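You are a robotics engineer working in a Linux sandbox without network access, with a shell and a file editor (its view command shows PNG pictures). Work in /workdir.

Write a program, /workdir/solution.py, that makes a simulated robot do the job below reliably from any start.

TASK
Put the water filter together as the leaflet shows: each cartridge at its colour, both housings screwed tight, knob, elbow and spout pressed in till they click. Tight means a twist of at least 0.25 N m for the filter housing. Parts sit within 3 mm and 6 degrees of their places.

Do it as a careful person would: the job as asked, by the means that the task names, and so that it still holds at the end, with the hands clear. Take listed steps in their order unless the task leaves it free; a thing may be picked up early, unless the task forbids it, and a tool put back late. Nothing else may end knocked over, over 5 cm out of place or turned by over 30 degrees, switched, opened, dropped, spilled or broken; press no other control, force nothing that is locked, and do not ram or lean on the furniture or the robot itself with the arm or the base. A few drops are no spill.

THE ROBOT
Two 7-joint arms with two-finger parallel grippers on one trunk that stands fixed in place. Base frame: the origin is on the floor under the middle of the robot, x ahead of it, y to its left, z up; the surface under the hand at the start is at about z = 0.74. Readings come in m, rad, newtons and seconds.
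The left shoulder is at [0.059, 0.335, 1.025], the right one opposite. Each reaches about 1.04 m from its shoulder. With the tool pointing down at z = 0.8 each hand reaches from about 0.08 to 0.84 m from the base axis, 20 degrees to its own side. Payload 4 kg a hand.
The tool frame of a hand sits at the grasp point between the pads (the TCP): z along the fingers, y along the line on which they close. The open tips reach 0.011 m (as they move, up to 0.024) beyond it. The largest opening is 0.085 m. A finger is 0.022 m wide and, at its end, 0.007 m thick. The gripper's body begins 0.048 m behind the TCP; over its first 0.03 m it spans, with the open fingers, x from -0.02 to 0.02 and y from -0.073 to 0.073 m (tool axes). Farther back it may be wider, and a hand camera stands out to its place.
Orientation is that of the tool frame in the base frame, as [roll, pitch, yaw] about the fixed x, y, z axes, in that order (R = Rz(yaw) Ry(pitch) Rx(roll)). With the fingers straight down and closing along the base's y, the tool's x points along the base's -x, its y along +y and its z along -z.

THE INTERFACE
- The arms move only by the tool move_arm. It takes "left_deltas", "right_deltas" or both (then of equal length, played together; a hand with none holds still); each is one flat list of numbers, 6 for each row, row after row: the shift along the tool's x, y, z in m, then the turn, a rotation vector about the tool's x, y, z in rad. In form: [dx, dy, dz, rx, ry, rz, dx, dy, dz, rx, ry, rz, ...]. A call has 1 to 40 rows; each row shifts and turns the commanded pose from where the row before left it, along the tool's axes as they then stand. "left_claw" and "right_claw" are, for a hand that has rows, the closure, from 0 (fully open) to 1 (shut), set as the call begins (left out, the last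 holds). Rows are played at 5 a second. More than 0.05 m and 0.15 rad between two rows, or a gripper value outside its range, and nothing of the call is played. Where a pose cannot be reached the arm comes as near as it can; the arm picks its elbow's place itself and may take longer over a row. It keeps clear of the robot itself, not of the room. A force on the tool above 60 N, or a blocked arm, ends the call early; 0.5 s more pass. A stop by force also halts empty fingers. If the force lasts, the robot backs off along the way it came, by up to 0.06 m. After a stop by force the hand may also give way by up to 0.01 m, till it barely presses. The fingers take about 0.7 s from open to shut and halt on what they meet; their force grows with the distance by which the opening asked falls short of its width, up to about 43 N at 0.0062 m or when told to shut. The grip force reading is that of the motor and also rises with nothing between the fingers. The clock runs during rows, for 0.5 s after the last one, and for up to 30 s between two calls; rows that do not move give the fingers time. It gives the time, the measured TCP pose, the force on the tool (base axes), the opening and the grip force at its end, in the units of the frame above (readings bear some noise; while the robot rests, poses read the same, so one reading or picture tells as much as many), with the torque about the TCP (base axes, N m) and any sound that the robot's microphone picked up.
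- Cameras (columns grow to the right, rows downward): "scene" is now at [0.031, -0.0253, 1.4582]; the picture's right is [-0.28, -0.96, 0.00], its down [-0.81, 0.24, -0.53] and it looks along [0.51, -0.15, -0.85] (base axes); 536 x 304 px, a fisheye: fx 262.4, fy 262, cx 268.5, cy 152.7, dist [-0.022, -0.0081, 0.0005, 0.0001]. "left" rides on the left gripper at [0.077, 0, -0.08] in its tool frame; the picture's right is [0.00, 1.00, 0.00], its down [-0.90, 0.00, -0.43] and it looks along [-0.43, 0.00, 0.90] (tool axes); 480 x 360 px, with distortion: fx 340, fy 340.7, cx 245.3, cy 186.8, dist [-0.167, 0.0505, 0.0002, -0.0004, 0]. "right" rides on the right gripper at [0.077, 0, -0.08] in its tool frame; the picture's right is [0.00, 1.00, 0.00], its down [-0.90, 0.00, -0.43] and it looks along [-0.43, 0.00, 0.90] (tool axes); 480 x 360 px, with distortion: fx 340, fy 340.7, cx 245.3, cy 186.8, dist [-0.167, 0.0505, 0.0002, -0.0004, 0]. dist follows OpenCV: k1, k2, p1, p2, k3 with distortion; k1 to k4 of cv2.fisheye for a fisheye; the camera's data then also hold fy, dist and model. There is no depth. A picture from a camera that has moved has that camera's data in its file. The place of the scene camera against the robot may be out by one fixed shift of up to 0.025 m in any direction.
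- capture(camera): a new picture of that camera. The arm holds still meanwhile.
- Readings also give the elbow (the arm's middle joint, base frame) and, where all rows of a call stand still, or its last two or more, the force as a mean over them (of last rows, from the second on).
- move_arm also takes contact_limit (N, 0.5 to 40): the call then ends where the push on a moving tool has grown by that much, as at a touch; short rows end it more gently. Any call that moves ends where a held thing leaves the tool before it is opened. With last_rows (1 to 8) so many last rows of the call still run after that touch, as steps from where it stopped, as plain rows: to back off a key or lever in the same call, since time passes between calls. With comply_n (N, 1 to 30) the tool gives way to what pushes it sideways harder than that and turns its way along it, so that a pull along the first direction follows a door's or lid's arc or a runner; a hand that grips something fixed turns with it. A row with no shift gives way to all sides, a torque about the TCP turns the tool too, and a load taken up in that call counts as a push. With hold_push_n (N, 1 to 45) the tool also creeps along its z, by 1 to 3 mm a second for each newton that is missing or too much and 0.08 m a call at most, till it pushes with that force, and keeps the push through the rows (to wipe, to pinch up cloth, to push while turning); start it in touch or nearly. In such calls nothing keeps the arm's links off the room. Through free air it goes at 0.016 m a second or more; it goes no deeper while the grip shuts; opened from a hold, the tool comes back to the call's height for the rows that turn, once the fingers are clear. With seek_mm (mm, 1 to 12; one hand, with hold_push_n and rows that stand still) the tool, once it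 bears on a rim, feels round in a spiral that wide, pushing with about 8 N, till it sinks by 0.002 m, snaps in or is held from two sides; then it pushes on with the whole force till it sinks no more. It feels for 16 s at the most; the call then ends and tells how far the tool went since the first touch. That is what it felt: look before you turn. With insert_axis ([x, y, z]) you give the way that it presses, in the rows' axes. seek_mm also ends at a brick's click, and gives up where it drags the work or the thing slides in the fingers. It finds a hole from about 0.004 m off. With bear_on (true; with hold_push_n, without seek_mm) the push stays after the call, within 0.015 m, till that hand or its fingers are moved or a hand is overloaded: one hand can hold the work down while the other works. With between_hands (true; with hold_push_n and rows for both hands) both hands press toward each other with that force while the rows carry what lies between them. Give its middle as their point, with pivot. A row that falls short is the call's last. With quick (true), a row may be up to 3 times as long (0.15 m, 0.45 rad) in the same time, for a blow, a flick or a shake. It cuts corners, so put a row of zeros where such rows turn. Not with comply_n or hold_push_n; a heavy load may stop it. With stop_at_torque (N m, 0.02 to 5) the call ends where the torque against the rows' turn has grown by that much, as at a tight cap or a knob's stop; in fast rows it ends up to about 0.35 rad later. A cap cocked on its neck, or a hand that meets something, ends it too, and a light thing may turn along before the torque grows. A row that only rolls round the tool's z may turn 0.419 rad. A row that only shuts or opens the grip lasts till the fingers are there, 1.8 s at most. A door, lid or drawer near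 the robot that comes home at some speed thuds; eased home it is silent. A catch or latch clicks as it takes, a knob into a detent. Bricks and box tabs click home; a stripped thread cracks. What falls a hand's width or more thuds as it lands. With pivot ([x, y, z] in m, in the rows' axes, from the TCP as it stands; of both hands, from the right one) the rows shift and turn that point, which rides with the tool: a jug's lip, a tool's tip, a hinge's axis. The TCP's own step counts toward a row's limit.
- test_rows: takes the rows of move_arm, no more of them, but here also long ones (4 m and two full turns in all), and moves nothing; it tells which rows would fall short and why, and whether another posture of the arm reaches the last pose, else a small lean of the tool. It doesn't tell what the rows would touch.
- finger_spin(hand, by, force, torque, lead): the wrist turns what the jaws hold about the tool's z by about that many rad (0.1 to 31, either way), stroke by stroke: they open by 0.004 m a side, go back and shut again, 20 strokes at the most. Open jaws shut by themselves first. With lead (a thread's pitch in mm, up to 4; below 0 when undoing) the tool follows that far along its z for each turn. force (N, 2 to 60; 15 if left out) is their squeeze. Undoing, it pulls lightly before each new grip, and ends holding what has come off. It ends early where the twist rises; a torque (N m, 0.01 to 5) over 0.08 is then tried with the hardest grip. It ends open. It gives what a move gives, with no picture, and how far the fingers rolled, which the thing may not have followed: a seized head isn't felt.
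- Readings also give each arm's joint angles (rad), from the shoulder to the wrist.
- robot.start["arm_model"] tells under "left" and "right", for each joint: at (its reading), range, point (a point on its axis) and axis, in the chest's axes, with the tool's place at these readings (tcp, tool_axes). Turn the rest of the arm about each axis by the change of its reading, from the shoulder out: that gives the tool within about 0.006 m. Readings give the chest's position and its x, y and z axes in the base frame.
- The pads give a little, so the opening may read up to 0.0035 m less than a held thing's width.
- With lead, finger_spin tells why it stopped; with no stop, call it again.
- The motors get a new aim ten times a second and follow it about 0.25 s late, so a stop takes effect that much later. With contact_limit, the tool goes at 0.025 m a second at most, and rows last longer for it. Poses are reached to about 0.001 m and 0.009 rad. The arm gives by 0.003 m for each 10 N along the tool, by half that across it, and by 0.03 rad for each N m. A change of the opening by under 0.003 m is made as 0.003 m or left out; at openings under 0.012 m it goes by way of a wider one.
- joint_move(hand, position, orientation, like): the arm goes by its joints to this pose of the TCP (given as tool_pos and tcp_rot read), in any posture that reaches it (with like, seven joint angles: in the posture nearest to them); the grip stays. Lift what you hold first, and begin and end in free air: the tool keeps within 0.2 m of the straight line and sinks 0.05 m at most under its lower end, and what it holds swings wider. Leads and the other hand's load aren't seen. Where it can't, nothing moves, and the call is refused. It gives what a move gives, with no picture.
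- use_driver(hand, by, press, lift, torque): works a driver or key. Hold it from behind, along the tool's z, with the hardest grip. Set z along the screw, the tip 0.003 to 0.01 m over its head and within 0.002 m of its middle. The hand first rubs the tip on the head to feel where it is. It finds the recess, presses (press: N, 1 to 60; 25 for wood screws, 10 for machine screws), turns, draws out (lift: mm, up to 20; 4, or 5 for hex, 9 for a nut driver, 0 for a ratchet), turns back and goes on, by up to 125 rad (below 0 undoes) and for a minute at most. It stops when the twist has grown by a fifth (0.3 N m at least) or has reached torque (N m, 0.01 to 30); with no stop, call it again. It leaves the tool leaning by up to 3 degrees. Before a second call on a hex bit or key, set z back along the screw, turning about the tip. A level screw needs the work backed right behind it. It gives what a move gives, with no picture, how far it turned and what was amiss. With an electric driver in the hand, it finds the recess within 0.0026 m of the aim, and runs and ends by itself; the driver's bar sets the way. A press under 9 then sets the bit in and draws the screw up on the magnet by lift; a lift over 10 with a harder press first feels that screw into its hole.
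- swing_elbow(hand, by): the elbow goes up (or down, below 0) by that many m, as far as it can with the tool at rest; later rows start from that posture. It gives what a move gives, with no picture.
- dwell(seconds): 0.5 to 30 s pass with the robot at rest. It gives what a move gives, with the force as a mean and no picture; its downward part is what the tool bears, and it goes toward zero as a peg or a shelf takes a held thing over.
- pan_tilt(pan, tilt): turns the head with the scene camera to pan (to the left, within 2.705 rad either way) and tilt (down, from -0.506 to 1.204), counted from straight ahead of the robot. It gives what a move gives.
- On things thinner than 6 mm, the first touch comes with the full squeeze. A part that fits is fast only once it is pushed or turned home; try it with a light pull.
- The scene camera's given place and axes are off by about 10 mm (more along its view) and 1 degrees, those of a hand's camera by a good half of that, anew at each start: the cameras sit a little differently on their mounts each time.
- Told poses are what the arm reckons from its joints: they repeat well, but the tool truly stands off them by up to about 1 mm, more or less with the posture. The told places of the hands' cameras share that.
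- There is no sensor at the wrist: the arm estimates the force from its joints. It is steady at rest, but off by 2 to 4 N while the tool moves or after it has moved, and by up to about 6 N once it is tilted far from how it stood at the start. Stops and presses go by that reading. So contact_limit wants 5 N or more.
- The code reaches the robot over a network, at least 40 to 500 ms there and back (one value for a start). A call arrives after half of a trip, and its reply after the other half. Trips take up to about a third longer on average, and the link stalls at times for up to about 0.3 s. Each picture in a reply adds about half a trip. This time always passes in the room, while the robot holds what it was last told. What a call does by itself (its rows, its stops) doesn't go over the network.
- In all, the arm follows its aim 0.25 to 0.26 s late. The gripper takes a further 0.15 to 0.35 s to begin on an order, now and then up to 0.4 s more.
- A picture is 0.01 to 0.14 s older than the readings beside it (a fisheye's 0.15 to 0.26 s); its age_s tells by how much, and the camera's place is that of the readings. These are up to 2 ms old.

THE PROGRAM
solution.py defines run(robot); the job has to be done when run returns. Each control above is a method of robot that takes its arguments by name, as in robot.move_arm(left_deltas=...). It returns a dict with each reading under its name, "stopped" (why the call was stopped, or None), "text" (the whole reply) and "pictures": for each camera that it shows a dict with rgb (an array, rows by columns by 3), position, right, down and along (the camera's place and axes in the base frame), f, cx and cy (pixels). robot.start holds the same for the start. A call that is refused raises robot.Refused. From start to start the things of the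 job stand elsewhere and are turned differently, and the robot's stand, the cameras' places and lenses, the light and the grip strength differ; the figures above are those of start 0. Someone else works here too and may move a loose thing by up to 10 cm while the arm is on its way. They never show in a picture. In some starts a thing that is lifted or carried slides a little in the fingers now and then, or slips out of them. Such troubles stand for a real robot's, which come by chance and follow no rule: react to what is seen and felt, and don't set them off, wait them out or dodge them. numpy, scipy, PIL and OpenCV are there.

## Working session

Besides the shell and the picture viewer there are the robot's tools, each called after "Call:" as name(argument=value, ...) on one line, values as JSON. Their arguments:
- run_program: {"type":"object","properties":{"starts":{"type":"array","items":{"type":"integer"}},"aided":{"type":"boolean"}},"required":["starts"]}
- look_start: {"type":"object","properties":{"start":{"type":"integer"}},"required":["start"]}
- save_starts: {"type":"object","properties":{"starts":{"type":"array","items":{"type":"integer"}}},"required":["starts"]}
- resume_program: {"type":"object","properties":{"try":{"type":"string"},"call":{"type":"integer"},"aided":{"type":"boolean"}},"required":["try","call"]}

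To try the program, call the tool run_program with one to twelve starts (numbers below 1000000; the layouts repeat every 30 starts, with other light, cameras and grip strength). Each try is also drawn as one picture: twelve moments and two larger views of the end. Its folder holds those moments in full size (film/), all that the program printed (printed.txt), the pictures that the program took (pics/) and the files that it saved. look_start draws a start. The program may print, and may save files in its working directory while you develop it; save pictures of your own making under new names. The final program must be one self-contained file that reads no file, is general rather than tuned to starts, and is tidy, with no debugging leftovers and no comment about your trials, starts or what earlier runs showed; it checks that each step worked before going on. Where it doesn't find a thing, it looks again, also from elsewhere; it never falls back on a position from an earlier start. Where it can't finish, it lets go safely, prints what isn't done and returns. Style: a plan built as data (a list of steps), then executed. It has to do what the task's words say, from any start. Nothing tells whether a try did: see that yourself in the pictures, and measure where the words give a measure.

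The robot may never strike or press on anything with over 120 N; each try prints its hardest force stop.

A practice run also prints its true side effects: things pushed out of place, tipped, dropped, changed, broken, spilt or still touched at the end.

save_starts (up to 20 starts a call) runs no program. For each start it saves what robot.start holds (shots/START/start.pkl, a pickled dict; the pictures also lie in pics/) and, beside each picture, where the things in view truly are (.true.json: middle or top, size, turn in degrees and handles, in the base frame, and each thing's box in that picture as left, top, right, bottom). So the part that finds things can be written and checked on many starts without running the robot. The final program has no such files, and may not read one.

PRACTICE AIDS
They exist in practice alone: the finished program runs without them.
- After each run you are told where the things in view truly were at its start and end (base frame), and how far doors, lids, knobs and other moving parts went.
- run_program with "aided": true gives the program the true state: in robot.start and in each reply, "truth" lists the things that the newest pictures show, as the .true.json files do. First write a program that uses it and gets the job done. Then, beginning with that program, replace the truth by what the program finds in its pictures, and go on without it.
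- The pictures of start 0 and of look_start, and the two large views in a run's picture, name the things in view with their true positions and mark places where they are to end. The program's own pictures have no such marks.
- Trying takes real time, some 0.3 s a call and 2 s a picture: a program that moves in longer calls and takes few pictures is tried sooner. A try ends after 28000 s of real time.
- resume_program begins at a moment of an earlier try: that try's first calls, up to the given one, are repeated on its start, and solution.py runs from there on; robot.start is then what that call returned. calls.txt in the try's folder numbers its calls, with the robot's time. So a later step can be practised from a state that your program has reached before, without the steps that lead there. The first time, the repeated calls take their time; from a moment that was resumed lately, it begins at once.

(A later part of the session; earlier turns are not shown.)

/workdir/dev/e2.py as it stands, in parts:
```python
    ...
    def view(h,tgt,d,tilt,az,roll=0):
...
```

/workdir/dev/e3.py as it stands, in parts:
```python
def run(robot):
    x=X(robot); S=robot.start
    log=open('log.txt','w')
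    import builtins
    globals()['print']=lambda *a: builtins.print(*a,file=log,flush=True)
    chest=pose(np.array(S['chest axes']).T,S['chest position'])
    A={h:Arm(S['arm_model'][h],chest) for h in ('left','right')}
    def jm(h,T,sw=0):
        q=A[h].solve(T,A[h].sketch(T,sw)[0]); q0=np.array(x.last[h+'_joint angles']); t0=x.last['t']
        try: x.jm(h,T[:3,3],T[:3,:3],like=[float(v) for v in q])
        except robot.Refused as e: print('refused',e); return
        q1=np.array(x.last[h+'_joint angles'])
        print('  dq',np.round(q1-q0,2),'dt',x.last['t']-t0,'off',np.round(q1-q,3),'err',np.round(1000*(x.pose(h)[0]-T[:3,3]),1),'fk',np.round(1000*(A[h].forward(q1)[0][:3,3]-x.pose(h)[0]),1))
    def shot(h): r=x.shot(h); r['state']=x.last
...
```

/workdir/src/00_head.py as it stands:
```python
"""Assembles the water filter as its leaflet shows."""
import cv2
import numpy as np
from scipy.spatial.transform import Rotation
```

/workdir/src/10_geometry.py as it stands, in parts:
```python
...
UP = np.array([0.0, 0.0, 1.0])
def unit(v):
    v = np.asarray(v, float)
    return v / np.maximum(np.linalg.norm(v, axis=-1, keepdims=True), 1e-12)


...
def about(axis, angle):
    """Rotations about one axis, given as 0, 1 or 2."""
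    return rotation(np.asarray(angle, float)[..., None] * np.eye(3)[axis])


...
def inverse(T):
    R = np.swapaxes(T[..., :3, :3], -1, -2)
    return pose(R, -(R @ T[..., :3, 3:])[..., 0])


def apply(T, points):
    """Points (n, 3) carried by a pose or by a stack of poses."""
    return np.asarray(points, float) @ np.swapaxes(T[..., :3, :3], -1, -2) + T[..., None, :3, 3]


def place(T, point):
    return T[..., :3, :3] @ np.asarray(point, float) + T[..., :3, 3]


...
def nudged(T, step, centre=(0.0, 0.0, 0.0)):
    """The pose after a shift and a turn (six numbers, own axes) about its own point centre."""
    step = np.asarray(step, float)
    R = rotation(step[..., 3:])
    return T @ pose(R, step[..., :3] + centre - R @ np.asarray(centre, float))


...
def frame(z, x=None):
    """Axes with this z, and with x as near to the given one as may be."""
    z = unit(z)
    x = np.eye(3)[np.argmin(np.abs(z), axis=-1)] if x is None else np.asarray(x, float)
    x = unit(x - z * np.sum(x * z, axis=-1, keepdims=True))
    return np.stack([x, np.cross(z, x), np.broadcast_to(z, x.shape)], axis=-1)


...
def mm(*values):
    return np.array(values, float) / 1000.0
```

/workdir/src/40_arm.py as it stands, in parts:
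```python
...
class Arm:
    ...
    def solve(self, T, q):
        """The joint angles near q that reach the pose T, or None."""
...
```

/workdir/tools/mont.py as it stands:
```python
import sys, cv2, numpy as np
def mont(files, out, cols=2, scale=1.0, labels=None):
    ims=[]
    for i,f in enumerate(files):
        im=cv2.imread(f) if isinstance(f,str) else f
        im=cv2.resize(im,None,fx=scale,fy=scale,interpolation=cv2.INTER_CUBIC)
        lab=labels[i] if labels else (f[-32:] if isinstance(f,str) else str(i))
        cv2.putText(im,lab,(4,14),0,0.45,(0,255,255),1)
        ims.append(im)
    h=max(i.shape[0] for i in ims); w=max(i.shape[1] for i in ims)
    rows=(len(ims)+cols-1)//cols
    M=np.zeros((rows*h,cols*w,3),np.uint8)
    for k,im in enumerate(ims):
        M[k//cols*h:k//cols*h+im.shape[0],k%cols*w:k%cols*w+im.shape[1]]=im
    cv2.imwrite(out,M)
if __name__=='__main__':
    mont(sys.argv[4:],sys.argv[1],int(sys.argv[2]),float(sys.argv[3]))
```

View /workdir/v/a.png

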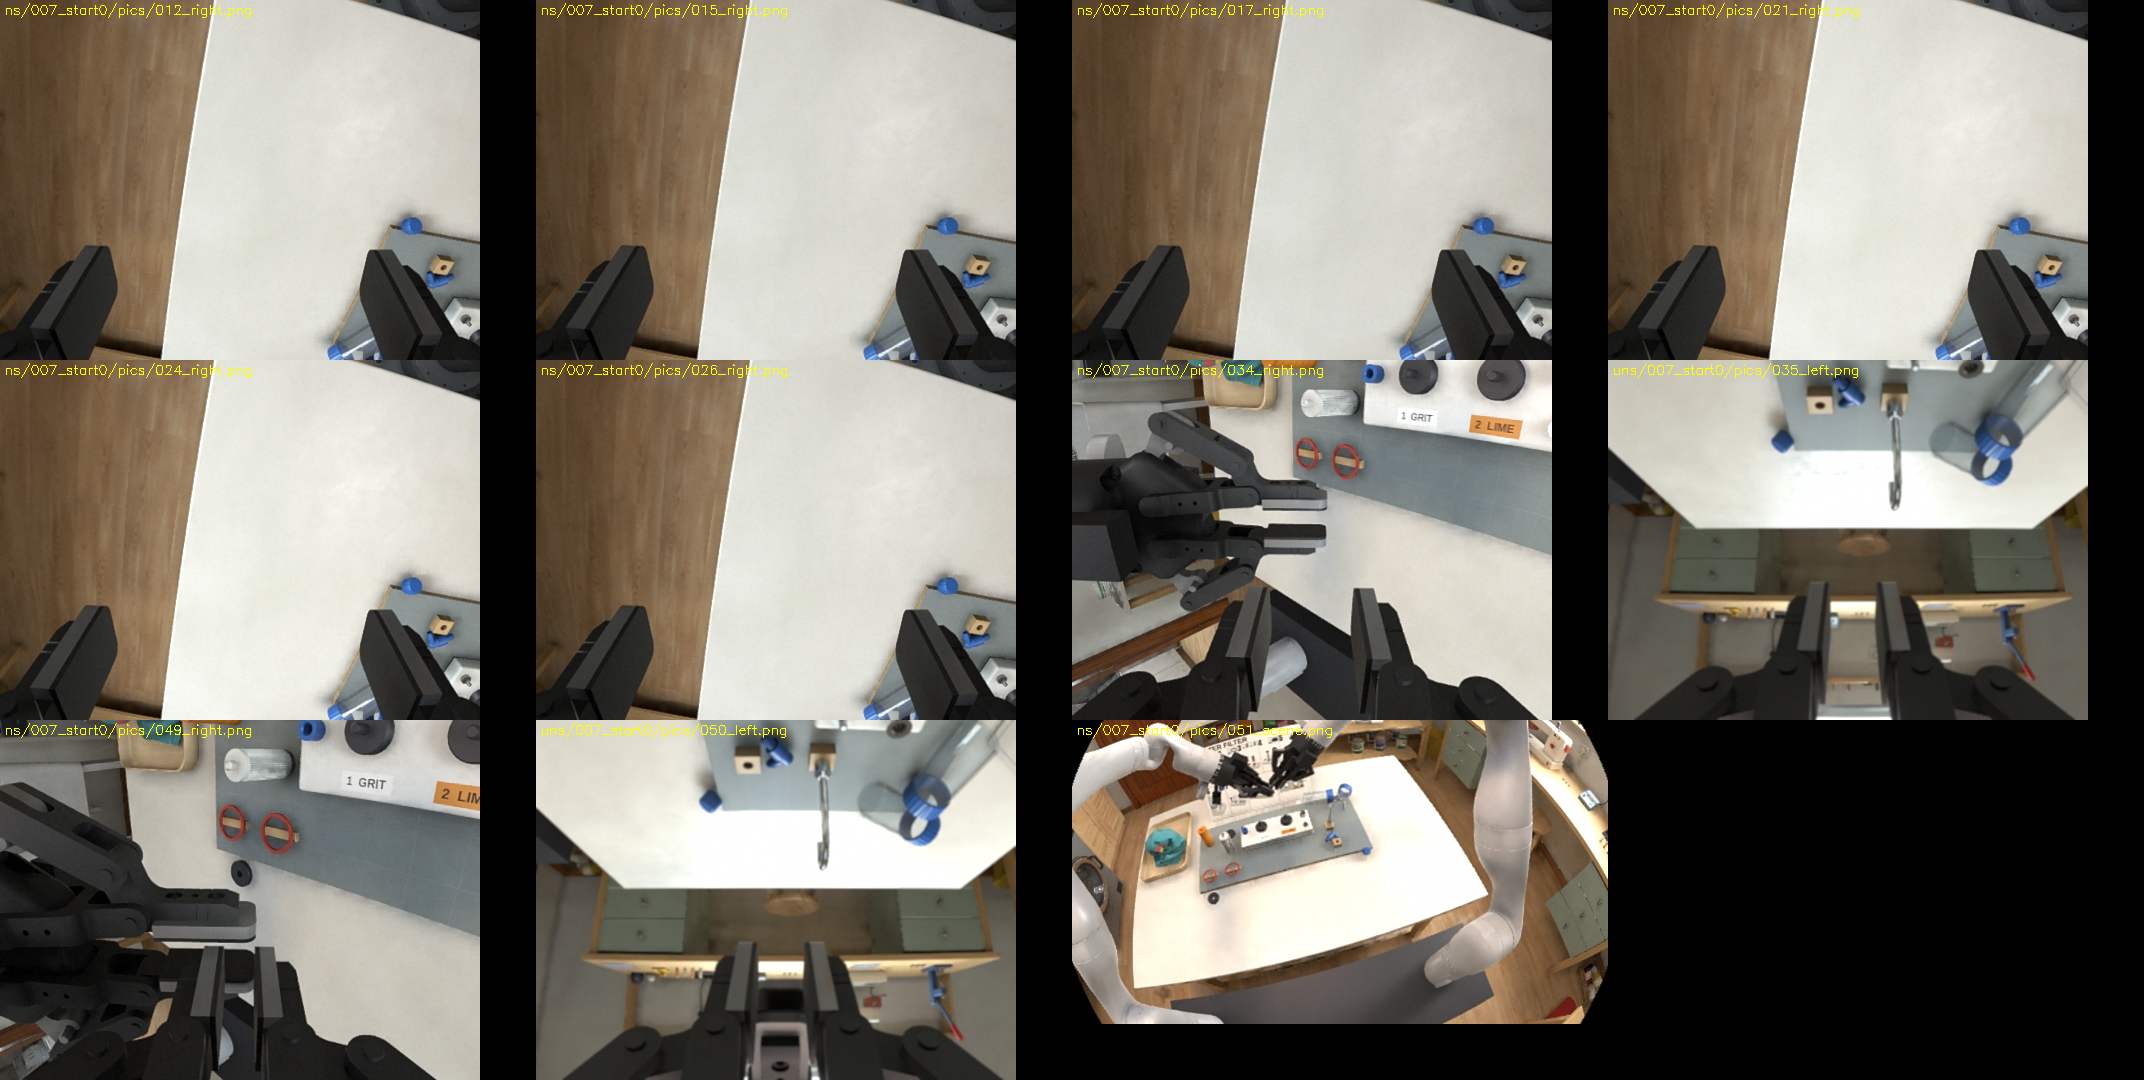

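```bash
cd /workdir
cat > src/20_solids.py <<'E'
# ---------------------------------------------------------------- shapes

BLUE, ORANGE, RED, DARK, WHITE, PLEATS, STEEL, GLASS, WOOD, MAT, BLACK, CLOTH, TABLE = range(13)
RIMS, LIMBS = 1, 2


def rod(a, b, radius, colour, bore=0.0, edges=RIMS | LIMBS):
    """A cylinder from a to b, in mm; edges tells which of its edges are sharp enough to fit."""
    a, b = mm(*a), mm(*b)
    size = np.r_[mm(radius, bore), np.linalg.norm(b - a) / 2]
    return [(pose(frame(b - a), (a + b) / 2), size, False, colour, edges)]


def post(x, y, low, high, radius, colour, **more):
    return rod((x, y, low), (x, y, high), radius, colour, **more)


def block(low, high, colour, edges=RIMS, T=np.eye(4)):
    """A box between two corners, in mm."""
    low, high = mm(*low), mm(*high)
    return [(T @ pose(p=(low + high) / 2), np.abs(high - low) / 2, True, colour, edges)]


def bend(centre, u, v, radius, angles, thickness, colour):
    """A round tube bent along a circle in the plane of u and v, in mm."""
    half = 0.6 * radius * abs(angles[1] - angles[0])
    u, v, out = np.array(u), np.array(v), []
    for a in angles:
        p = centre + radius * (np.cos(a) * u + np.sin(a) * v)
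        t = half * (np.cos(a) * v - np.sin(a) * u)
        out += rod(p - t, p + t, thickness / 2, colour, edges=LIMBS)
    return out


class Solids:
    """Cylinders (radius, bore, half length) and boxes (half sizes), each with a pose and a colour."""

    def __init__(self, items):
        self.items = list(items)
        self.T, self.size, self.box, self.colour, self.edges = (np.array(c) for c in zip(*self.items))

    def at(self, T):
        return [(T @ item[0], *item[1:]) for item in self.items]

    def local(self, points):
        R = self.T[:, :3, :3]
        turned = points @ R.transpose(1, 0, 2).reshape(3, -1)
        return turned.reshape(points.shape[:-1] + (-1, 3)) - np.einsum("kji,kj->ki", R, self.T[:, :3, 3])

    def distance(self, points):
        """Signed distance from each point to the nearest solid; bores count as filled."""
        flat = points.reshape(-1, 3)
        out = np.full(len(flat), np.inf)
        for T, size, box, _, _ in self.items:
            x, y, z = T[:3, :3].T @ flat.T - (T[:3, 3] @ T[:3, :3])[:, None]
            if box:
                gaps = [np.abs(x) - size[0], np.abs(y) - size[1], np.abs(z) - size[2]]
            else:
                gaps = [np.sqrt(x * x + y * y) - size[0], np.abs(z) - size[2]]
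            outside = np.sqrt(sum(np.maximum(g, 0.0) ** 2 for g in gaps))
            np.minimum(out, outside + np.minimum(np.max(gaps, axis=0), 0.0), out=out)
        return out.reshape(points.shape[:-1])

    def cast(self, eye, rays, shrink=0.0):
        """Distance along each unit ray to the first opaque solid, and that solid's colour."""
        o = self.local(eye)
        d = self.local(eye + rays) - o
        d = np.where(np.abs(d) < 1e-9, 1e-9, d)
        half = self.size - shrink
        a, b = (-half - o) / d, (half - o) / d
        near, far = np.minimum(a, b), np.maximum(a, b)
        slope = d[..., 0] ** 2 + d[..., 1] ** 2
        middle = -(o[:, 0] * d[..., 0] + o[:, 1] * d[..., 1]) / slope
        miss = o[:, 0] ** 2 + o[:, 1] ** 2 - middle ** 2 * slope
        chord = np.sqrt(np.maximum(half[:, 0] ** 2 - miss, 0.0) / slope)
        bore = np.where(self.size[:, 1] > 0, self.size[:, 1] + shrink, 0.0)
        hollow = np.sqrt(np.maximum(bore ** 2 - miss, 0.0) / slope)
        enter = np.maximum(near[..., 2], middle - chord)
        enter = np.where(np.abs(enter - middle) < hollow, middle + hollow, enter)
        enter = np.where(self.box, near.max(axis=-1), enter)
        leave = np.where(self.box, far.min(axis=-1), np.minimum(far[..., 2], middle + chord))
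        hit = (enter < leave) & (enter > 0) & (half[:, 2] > 0) & (self.colour != GLASS)
        enter = np.where(hit, enter, np.inf)
        first = enter.argmin(axis=-1)
        depth = enter[np.arange(len(rays)), first]
        return depth, np.where(np.isfinite(depth), self.colour[first], TABLE)

    def outline(self, eye, spacing):
        """Points, tangents and solid numbers along the edges that may show from the eye."""
        out = []

        def line(a, b):
            n = int(np.clip(np.linalg.norm(b - a) / spacing, 1, 40))
            return a + (np.arange(n)[:, None] + 0.5) / n * (b - a), np.tile(unit(b - a), (n, 1))

        def circle(radius, z):
            a = np.linspace(0, 2 * np.pi, int(max(2 * np.pi * radius / spacing, 10)), endpoint=False)
            return (np.c_[radius * np.cos(a), radius * np.sin(a), np.full(len(a), z)],
                    np.c_[-np.sin(a), np.cos(a), 0 * a])

        for k, ((T, size, box, _, edges), e) in enumerate(zip(self.items, self.local(eye))):
            curves = []
            if box and edges:
                for axis, s, t in product(range(3), (-1, 1), (-1, 1)):
                    if size[axis] > spacing and (size[2] > 0.001 or np.roll([1, s, t], axis)[2] > 0):
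                        curves.append(line(size * np.roll([-1, s, t], axis), size * np.roll([1, s, t], axis)))
            if not box and edges & RIMS:
                curves += [circle(r, z) for r in size[:2] if r > 0 for z in (-size[2], size[2])]
            if not box and edges & LIMBS and np.hypot(*e[:2]) > 1.05 * size[0]:
                for side in (-1, 1):
                    a = np.arctan2(e[1], e[0]) + side * np.arccos(size[0] / np.hypot(*e[:2]))
                    foot = size[0] * np.array([np.cos(a), np.sin(a), 0.0])
                    curves.append(line(foot - size[2] * UP, foot + size[2] * UP))
            out += [(apply(T, p), t @ T[:3, :3].T, np.full(len(p), k)) for p, t in curves]
        return (np.concatenate(c) for c in zip(*out))

    def skin(self, spacing, inset=0.0):
        """Points spread over the solids' sides, with their colours."""
        out = []
        for T, size, box, colour, _ in self.items:
            half = np.maximum((size if box else size[[0, 0, 2]]) - inset, 0.0)
            x, y, z = (np.linspace(-h, h, int(2 * h / spacing) + 2) if 4 * h > spacing else [0.0] for h in half)
            if box:
                p = np.array(list(product(x, y, z)))
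            else:
                turns = np.linspace(0, 2 * np.pi, int(max(2 * np.pi * half[0] / spacing, 4)), endpoint=False)
                p = np.array([(half[0] * np.cos(a), half[0] * np.sin(a), h) for a in turns for h in z])
            out.append((apply(T, p), np.full(len(p), colour)))
        return [np.concatenate(c) for c in zip(*out)]


E
cat > src/50_view.py <<'E'
# ---------------------------------------------------------------- pictures

# A weighting of red, green and blue that is higher on each colour than on what lies around it.
EDGE_CUES = {BLUE: (-1.0, 0.0, 1.0), ORANGE: (1.0, 0.0, -1.0), RED: (1.0, -1.0, 0.0), WOOD: (1.0, 0.0, -1.0),
             DARK: (-0.33, -0.34, -0.33), BLACK: (-0.33, -0.34, -0.33), WHITE: (0.33, 0.34, 0.33),
             MAT: (-1.0, 0.2, 0.3)}
NO_CONTRAST = {BLUE: (), ORANGE: (WOOD, RED), RED: (ORANGE,), WOOD: (ORANGE, RED), DARK: (BLACK, PLEATS, STEEL),
               BLACK: (DARK, PLEATS, STEEL), WHITE: (TABLE, STEEL), MAT: (DARK, BLACK, BLUE, PLEATS, STEEL)}


def sample(image, pixels):
    """The image's values at pixels (n, m, 2), interpolated."""
    return cv2.remap(image, pixels.astype(np.float32), None, cv2.INTER_LINEAR, borderMode=cv2.BORDER_REPLICATE)


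class Camera:
    """A lens, and the error of its mount as far as it has been measured."""

    def __init__(self, picture):
        self.focal = np.array([picture["f"], picture["fy"]])
        self.centre = np.array([picture["cx"], picture["cy"]])
        self.dist, self.fisheye = np.array(picture["dist"], float), picture["model"] == "fisheye"
        self.shape = picture["rgb"].shape[:2]
        self.correction = np.eye(4)

    def project(self, p):
        """Pixels of points in the camera's frame; those out of its field land far outside."""
        z = np.maximum(p[..., 2], 1e-4)
        x, y = p[..., 0] / z, p[..., 1] / z
        r2 = x * x + y * y
        if self.fisheye:
            r = np.sqrt(r2) + 1e-9
            t = np.arctan(r)
            gain = t * np.polyval(np.r_[self.dist[::-1], 1.0], t * t) / r
            x, y = x * gain, y * gain
        else:
            k1, k2, p1, p2, k3 = self.dist
            r2 = np.minimum(r2, 1.6)
            gain = 1 + r2 * (k1 + r2 * (k2 + r2 * k3))
            x, y = (x * gain + 2 * p1 * x * y + p2 * (r2 + 2 * x * x),
                    y * gain + 2 * p2 * x * y + p1 * (r2 + 2 * y * y))
        pixels = np.stack([x, y], axis=-1) * self.focal + self.centre
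        return np.where(p[..., 2:] > 0.01, np.clip(pixels, -2000, 2000), -2000.0)

    def rays(self, pixels):
        K = np.array([[self.focal[0], 0, self.centre[0]], [0, self.focal[1], self.centre[1]], [0, 0, 1]])
        undistort = cv2.fisheye.undistortPoints if self.fisheye else cv2.undistortPoints
        flat = undistort(np.asarray(pixels, float).reshape(-1, 1, 2), K, self.dist)[:, 0]
        return unit(np.c_[flat, np.ones(len(flat))])

    def inside(self, pixels, border=0):
        return np.all((pixels >= border) & (pixels <= np.array(self.shape[::-1]) - 1 - border), axis=-1)


class View:
    """One picture, with the place that it was taken from and the hands that may hide part of it."""

    def __init__(self, camera, picture, tool=None, hands=()):
        self.camera, self.tool, self.hands = camera, tool, list(hands)
        axes = np.column_stack([picture["right"], picture["down"], picture["along"]])
        self.told = pose(Rotation.from_matrix(axes).as_matrix(), picture["position"])
        self.rgb = cv2.GaussianBlur(picture["rgb"].astype(np.float32), (0, 0), 0.6)

    @property
    def pose(self):
        return self.told @ self.camera.correction

    @property
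    def eye(self):
        return self.pose[:3, 3]

    def project(self, points):
        return self.camera.project((points - self.eye) @ self.pose[:3, :3])

    def rays(self, pixels):
        return self.camera.rays(pixels) @ self.pose[:3, :3].T

    def edges(self, shape, T, others):
        """The visible colour borders of a shape at T: points (own frame), pixels, outward normals, solids."""
        eye = self.eye
        pixel = np.linalg.norm(T[:3, 3] - eye) / self.camera.focal[0]
        own, tangents, solid = shape.outline(place(inverse(T), eye), max(4 * pixel, 0.0015))
        keep = self.camera.inside(self.project(apply(T, own)), 4)
        own, tangents, solid = own[keep], tangents[keep] @ T[:3, :3].T, solid[keep]
        if not len(own):
            return own, own[:, :2], own[:, :2], solid
        points, colour = apply(T, own), shape.colour[solid]
        world = Solids(shape.at(T) + others + self.hands)
        rays, depth = unit(points - eye), np.linalg.norm(points - eye, axis=1)
        side = np.cross(tangents, rays)
        keep = (world.cast(eye, rays, 0.0003)[0] > depth) & (np.linalg.norm(side, axis=1) > 0.25)
        side = unit(side)
        plus, minus = (world.cast(eye, unit(rays + s * side / self.camera.focal[0]))[1] for s in (1.3, -1.3))
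        keep &= ((plus == colour) != (minus == colour)) | (colour == GLASS)
        beyond = np.where(plus == colour, minus, plus)
        keep &= np.array([b not in NO_CONTRAST.get(c, ()) for c, b in zip(colour, beyond)])
        pixels = self.project(points)
        outward = self.project(points + 1e-4 * side * np.where(plus == colour, -1, 1)[:, None]) - pixels
        normals = unit(self.project(points + 1e-4 * tangents) - pixels) @ np.array([[0, 1], [-1, 0]])
        normals *= np.sign(np.sum(normals * outward, axis=1))[:, None]
        return own[keep], pixels[keep], normals[keep], solid[keep]

    def nearest_steps(self, pixels, normals, colours, reach):
        """For each edge point, how far along its normal the picture steps in colour, and how strongly."""
        offsets = np.arange(-reach - 1.5, reach + 1.51, 0.5)
        line = pixels[:, None] + offsets[:, None] * normals[:, None]
        along = normals[:, None, ::-1] * [1, -1]
        profile = sum(sample(self.rgb, line + s * along) for s in (-1, 0, 1)) / 3
        fall = profile[:, :-4] - profile[:, 4:]
        cues = np.array([EDGE_CUES.get(c, (0, 0, 0)) for c in colours], float)
        signed = np.einsum("nmc,nc->nm", fall, cues)
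        strength = np.where(cues.any(axis=1)[:, None], signed, np.linalg.norm(fall, axis=2) / 1.7)
        before, here, after, offsets = strength[:, :-2], strength[:, 1:-1], strength[:, 2:], offsets[3:-3]
        peaks = np.where((here >= before) & (here > after), np.maximum(here, 0), 0)
        best = np.argmax(np.sqrt(peaks) * np.exp(-0.5 * (offsets / reach) ** 2), axis=1)
        a, b, c, peak = (v[np.arange(len(best)), best] for v in (before, here, after, peaks))
        return offsets[best] + np.clip(0.25 * (a - c) / np.minimum(a - 2 * b + c, -1e-6), -0.25, 0.25), peak


class Match:
    """A shape's edges in one view, each paired with the colour step that lies nearest in the picture."""

    def __init__(self, view, shape, T, others, reach):
        self.view = view
        self.points, pixels, self.normals, self.solid = view.edges(shape, T, others)
        self.colours = shape.colour[self.solid]
        self.offsets = strength = np.zeros(0)
        if len(pixels):
            self.offsets, strength = view.nearest_steps(pixels, self.normals, self.colours, reach)
        self.targets = pixels + self.offsets[:, None] * self.normals
        self.sure = np.clip((strength - 3.0) / 9.0, 0.0, 1.0)
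        trust = np.where(np.isin(self.colours, (GLASS, PLEATS, STEEL)), 0.4, 1.0)
        self.weights = self.sure * trust * min(1.0, 6.0 / np.sqrt(len(pixels) + 1))

    def residuals(self, T, camera_pose=None):
        camera_pose = self.view.pose if camera_pose is None else camera_pose
        pixels = self.view.camera.project(apply(inverse(camera_pose) @ T, self.points))
        return np.sum((pixels - self.targets) * self.normals, axis=1)


def least_squares(residuals, weights, x, spread, tolerance, rounds=4):
    """Robust fit of the numbers x, which are expected within spread of zero; tolerance in pixels."""
    x, spread = np.array(x, float), np.asarray(spread, float)
    r = residuals(x)
    J = np.column_stack([(residuals(x + 1e-5 * e) - r) / 1e-5 for e in np.eye(len(x))])
    start = x.copy()
    for _ in range(rounds):
        now = r + J @ (x - start)
        w = weights / (1 + (now / tolerance) ** 2) ** 2 / 0.5 ** 2
        x -= np.linalg.solve(J.T @ (J * w[:, None]) + np.diag(spread ** -2.0), J.T @ (w * now) + x / spread ** 2)
    return x


E
sed -i 's/^import cv2$/from itertools import product\n\nimport cv2/' src/00_head.py
cat > dev/load.py <<'E'
import glob, pickle, numpy as np, cv2, sys
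sys.path.insert(0,'/workdir/tools')
from mont import mont
def load(g, upto=99):
    for f in sorted(glob.glob('/workdir/src/*.py')):
        if int(f.split('/')[-1][:2])<=upto: exec(compile(open(f).read(),f,'exec'),g)
def overlay(view, matches, scale=2, rgb=None):
    im=cv2.resize(np.clip(view.rgb if rgb is None else rgb,0,255).astype(np.uint8)[...,::-1],None,fx=scale,fy=scale,interpolation=cv2.INTER_CUBIC)
    for m in matches:
        for t,o,n,s in zip(m.targets,m.offsets,m.normals,m.sure):
            p=(t-o*n+0.5)*scale-0.5
            cv2.circle(im,tuple(np.round(p*8).astype(int)),8,(0,255,0) if abs(o)<1 and s>0.3 else (0,0,255),-1,cv2.LINE_AA,3)
    return im
E
cat > dev/geo.py <<'E'
from load import *
load(globals(),50)
P0=dict(top=44,bx=45,by=12,br=20,bh=58,sr=5,sh=75,px=105,py=12,pr=11,ph=58,pb=5.5,ox=105,oy=12,orr=11,oh=58,vx=105,vy=-28,vr=10,vh=50,tr=3.5,th=64,
 lx=45,ly=-32,lw=27,lh=9,Bw=300,By0=-160,By1=120,Bh=12,kx=175,ky=-115,kw=13,kh=28,jx=188,jy=-35,barw=28,bart=6,barh=19,RR=23.7,Rt=4,
 fx=11,fin=0,fout=7,ftip=11,flen=37.5)
def station(P):
    globals().update(P)
    s=block((-125,-50,12),(125,50,top),WHITE,0)+block((lx-lw,ly-lh,top),(lx+lw,ly+lh,top+.2),ORANGE)
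    for x in (-bx,bx): s+=post(x,by,top,bh,br,DARK)+post(x,by,bh,sh,sr,DARK,edges=LIMBS)
    s+=post(-px,py,top,ph,pr,BLUE)+post(ox,oy,top,oh,orr,STEEL)+post(vx,vy,top,vh,vr,STEEL)+post(vx,vy,vh,th,tr,STEEL,edges=LIMBS)
    s+=block((-Bw,By0,0),(Bw,By1,Bh-.4),WOOD,0)+block((-Bw,By0,Bh-.4),(Bw,By1,Bh),MAT)
    for x,y in((kx,ky),(jx,jy)): s+=block((x-kw,y-kw,Bh),(x+kw,y+kw,kh),WOOD)
    for x in (-255,-170):
        s+=block((x-barw,-110-bart,Bh),(x+barw,-110+bart,barh),WOOD)+bend((x,-110,21),(1,0,0),(0,1,0),RR,np.arange(24)*np.pi/12,Rt,RED)
    return Solids(s)
def tip(w): return np.sqrt(57.5**2-(37-(85.4-w)/2)**2)-44
def fingers(P,w):
    s=[]; t=P['ftip']+tip(w)
    for g in (-1,1):
        s+=block((-P['fx'],g*(w/2+P['fin']),t-P['flen']),(P['fx'],g*(w/2+P['fout']),t),BLACK)
        s+=block((-8,g*(w/2+7),t-40),(8,g*(w/2+15),t-6),BLACK,0)+block((-20,g*(w/2+2),t-70),(20,g*(w/2+35),t-37),BLACK,0)
    return Solids(s)
MOUNT=pose(np.column_stack([[0,1,0],unit([-0.9026,0,-0.4306]),unit([-0.4306,0,0.9026])]),[0.077,0,-0.08])
groups=[]
for st,o,yaw in ((0,(0.661,0.01),-90),(3,(0.639,-0.06),90),(28,(0.661,0.01),-90)):
    sh_=pickle.load(open(f'/workdir/runs/005_start{st}/shots.pkl','rb'))
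    for h in ('left','right'):
        cam=None; vs=[]
        for c,r in sh_:
            if c!=h: continue
            pic=r['pictures'][h]; cam=cam or Camera(pic); v=View(cam,pic); v.tool=v.told@inverse(MOUNT); v.w=r['state'][h+'_gripper_width']*1000
            v.hands=fingers(P0,v.w).at(v.tool); vs.append(v)
        groups.append(dict(st=st,h=h,cam=cam,views=vs,S=pose(about(2,np.radians(yaw)),[*o,0.74]),x=np.zeros(10)))
def moved(m,A,B):
    k=m.solid; loc=np.einsum('nij,nj->ni',inverse(A.T[k]),np.c_[m.points,np.ones(len(k))])[:,:3]
    r=np.where(A.box[k,None],B.size[k]/np.maximum(A.size[k],1e-9),np.c_[B.size[k,0]/A.size[k,0],B.size[k,0]/A.size[k,0],B.size[k,2]/A.size[k,2]])
    return np.einsum('nij,nj->ni',B.T[k],np.c_[loc*r,np.ones(len(k))])[:,:3]
def Sof(g,x): return nudged(g['S'],[x[6],x[7],x[8],0,0,x[9]])
if __name__=='__main__':
  P=dict(P0); keys=list(P); dp=np.zeros(len(keys))
  for it,(reach,free) in enumerate([(14,0),(12,0),(9,0),(7,0),(7,1),(6,1),(5,1),(4,1),(3,1),(3,1),(2,1),(2,1)]):
    A=station(P); ms=[]
    for gi,g in enumerate(groups):
        g['cam'].correction=nudged(np.eye(4),g['x'][:6])
        for v in g['views']:
            F=fingers(P,v.w); v.hands=F.at(v.tool)
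            ms.append((gi,Match(v,A,Sof(g,g['x']),[],reach),None))
            hh=v.hands; v.hands=[]; m=Match(v,F,v.tool,[],reach*1.5); v.hands=hh; m.weights*=0.3*(m.points[:,2]>-0.015); ms.append((gi,m,F))
    n=10*len(groups)
    cache={}
    def res(x):
        key=x[n:].tobytes()
        if key not in cache:
            Q={k:P0[k]+1000*d for k,d in zip(keys,x[n:])}; B=station(Q)
            cache[key]=[moved(m,A,B) if F is None else moved(m,F,fingers(Q,m.view.w)) for gi,m,F in ms]
        out=[]
        for (gi,m,F),pts in zip(ms,cache[key]):
            xx=x[10*gi:10*gi+10]; k2=(key,id(m),xx.tobytes())
            if k2 not in cache:
                C=nudged(m.view.told,xx[:6]); T=Sof(groups[gi],xx) if F is None else m.view.tool
                cache[k2]=np.sum((m.view.camera.project(apply(inverse(C)@T,pts))-m.targets)*m.normals,axis=1)
            out.append(cache[k2])
        return np.concatenate(out)
    x=np.r_[np.concatenate([g['x'] for g in groups]),dp]
    sp=np.r_[np.tile([.006]*3+[.01]*3+[.001]*3+[.002],len(groups)),np.full(len(keys),0.003 if free else 1e-7)]
    W=np.concatenate([m.weights for _,m,_ in ms])
    x=least_squares(res,W,x,sp,reach*0.5)
    for gi,g in enumerate(groups): g['x']=x[10*gi:10*gi+10]
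    dp=x[n:]; P={k:P0[k]+1000*d for k,d in zip(keys,dp)}
    print(it,np.median(np.abs(res(x))[W>0]).round(3),flush=True)
  print({k:round(float(v),2) for k,v in P.items()})
  for g in groups: print(g['st'],g['h'],np.round(g['x']*1000,1))
  pickle.dump((P,[(g['st'],g['h'],g['x']) for g in groups]),open('/workdir/dev/geo.pkl','wb'))
  sel=[groups[1]['views'][k] for k in (1,5,10,14)]
  mont([overlay(v,[m for _,m,_ in ms if m.view is v]) for v in sel],'/workdir/v/a.png',2,1)
E
cd dev; time python3 geo.py
```

```text
0 1.35
1 0.903
2 0.769
3 0.717
4 0.395
5 0.371
6 0.356
7 0.336
8 0.315
9 0.315
10 0.291
11 0.289
{'top': 43.25, 'bx': 45.06, 'by': 11.91, 'br': 20.99, 'bh': 55.37, 'sr': 4.73, 'sh': 75.0, 'px': 105.01, 'py': 11.99, 'pr': 10.55, 'ph': 59.13, 'pb': 5.5, 'ox': 105.07, 'oy': 19.81, 'orr': 10.82, 'oh': 59.22, 'vx': 105.1, 'vy': -28.14, 'vr': 8.87, 'vh': 49.0, 'tr': 3.24, 'th': 64.0, 'lx': 45.0, 'ly': -34.17, 'lw': 25.95, 'lh': 8.86, 'Bw': 300.05, 'By0': -160.42, 'By1': 120.02, 'Bh': 10.76, 'kx': 178.46, 'ky': -115.11, 'kw': 13.37, 'kh': 27.3, 'jx': 185.29, 'jy': -34.9, 'barw': 28.38, 'bart': 5.7, 'barh': 18.08, 'RR': 23.56, 'Rt': 4.98, 'fx': 9.63, 'fin': -0.24, 'fout': 7.91, 'ftip': 9.81, 'flen': 37.18}
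0 left [ -1.    1.7   0.5 -17.2   9.1  -1.9   0.4  -0.4   1.5  -0.3]
0 right [  1.7   1.5   2.5  -7.5   2.8 -13.7  -0.6   0.3   0.9  -0.4]
3 left [  5.3 -12.2   3.1  -7.8   4.8  -8.2   0.2   0.4   1.    1. ]
3 right [ 4.  -5.7  7.9 -6.7 -3.8 -3.3  0.2  0.2  0.9  0.2]
28 left [-0.4  4.5 -5.7 -4.5 -4.5  5.3  0.  -0.4  0.8  0.2]
28 right [-10.   -0.8  -5.7 -27.6  11.2  -5.5   0.6  -0.5   1.1   0.8]
real	0m50.297s
user	0m50.890s
sys	0m0.837s
```

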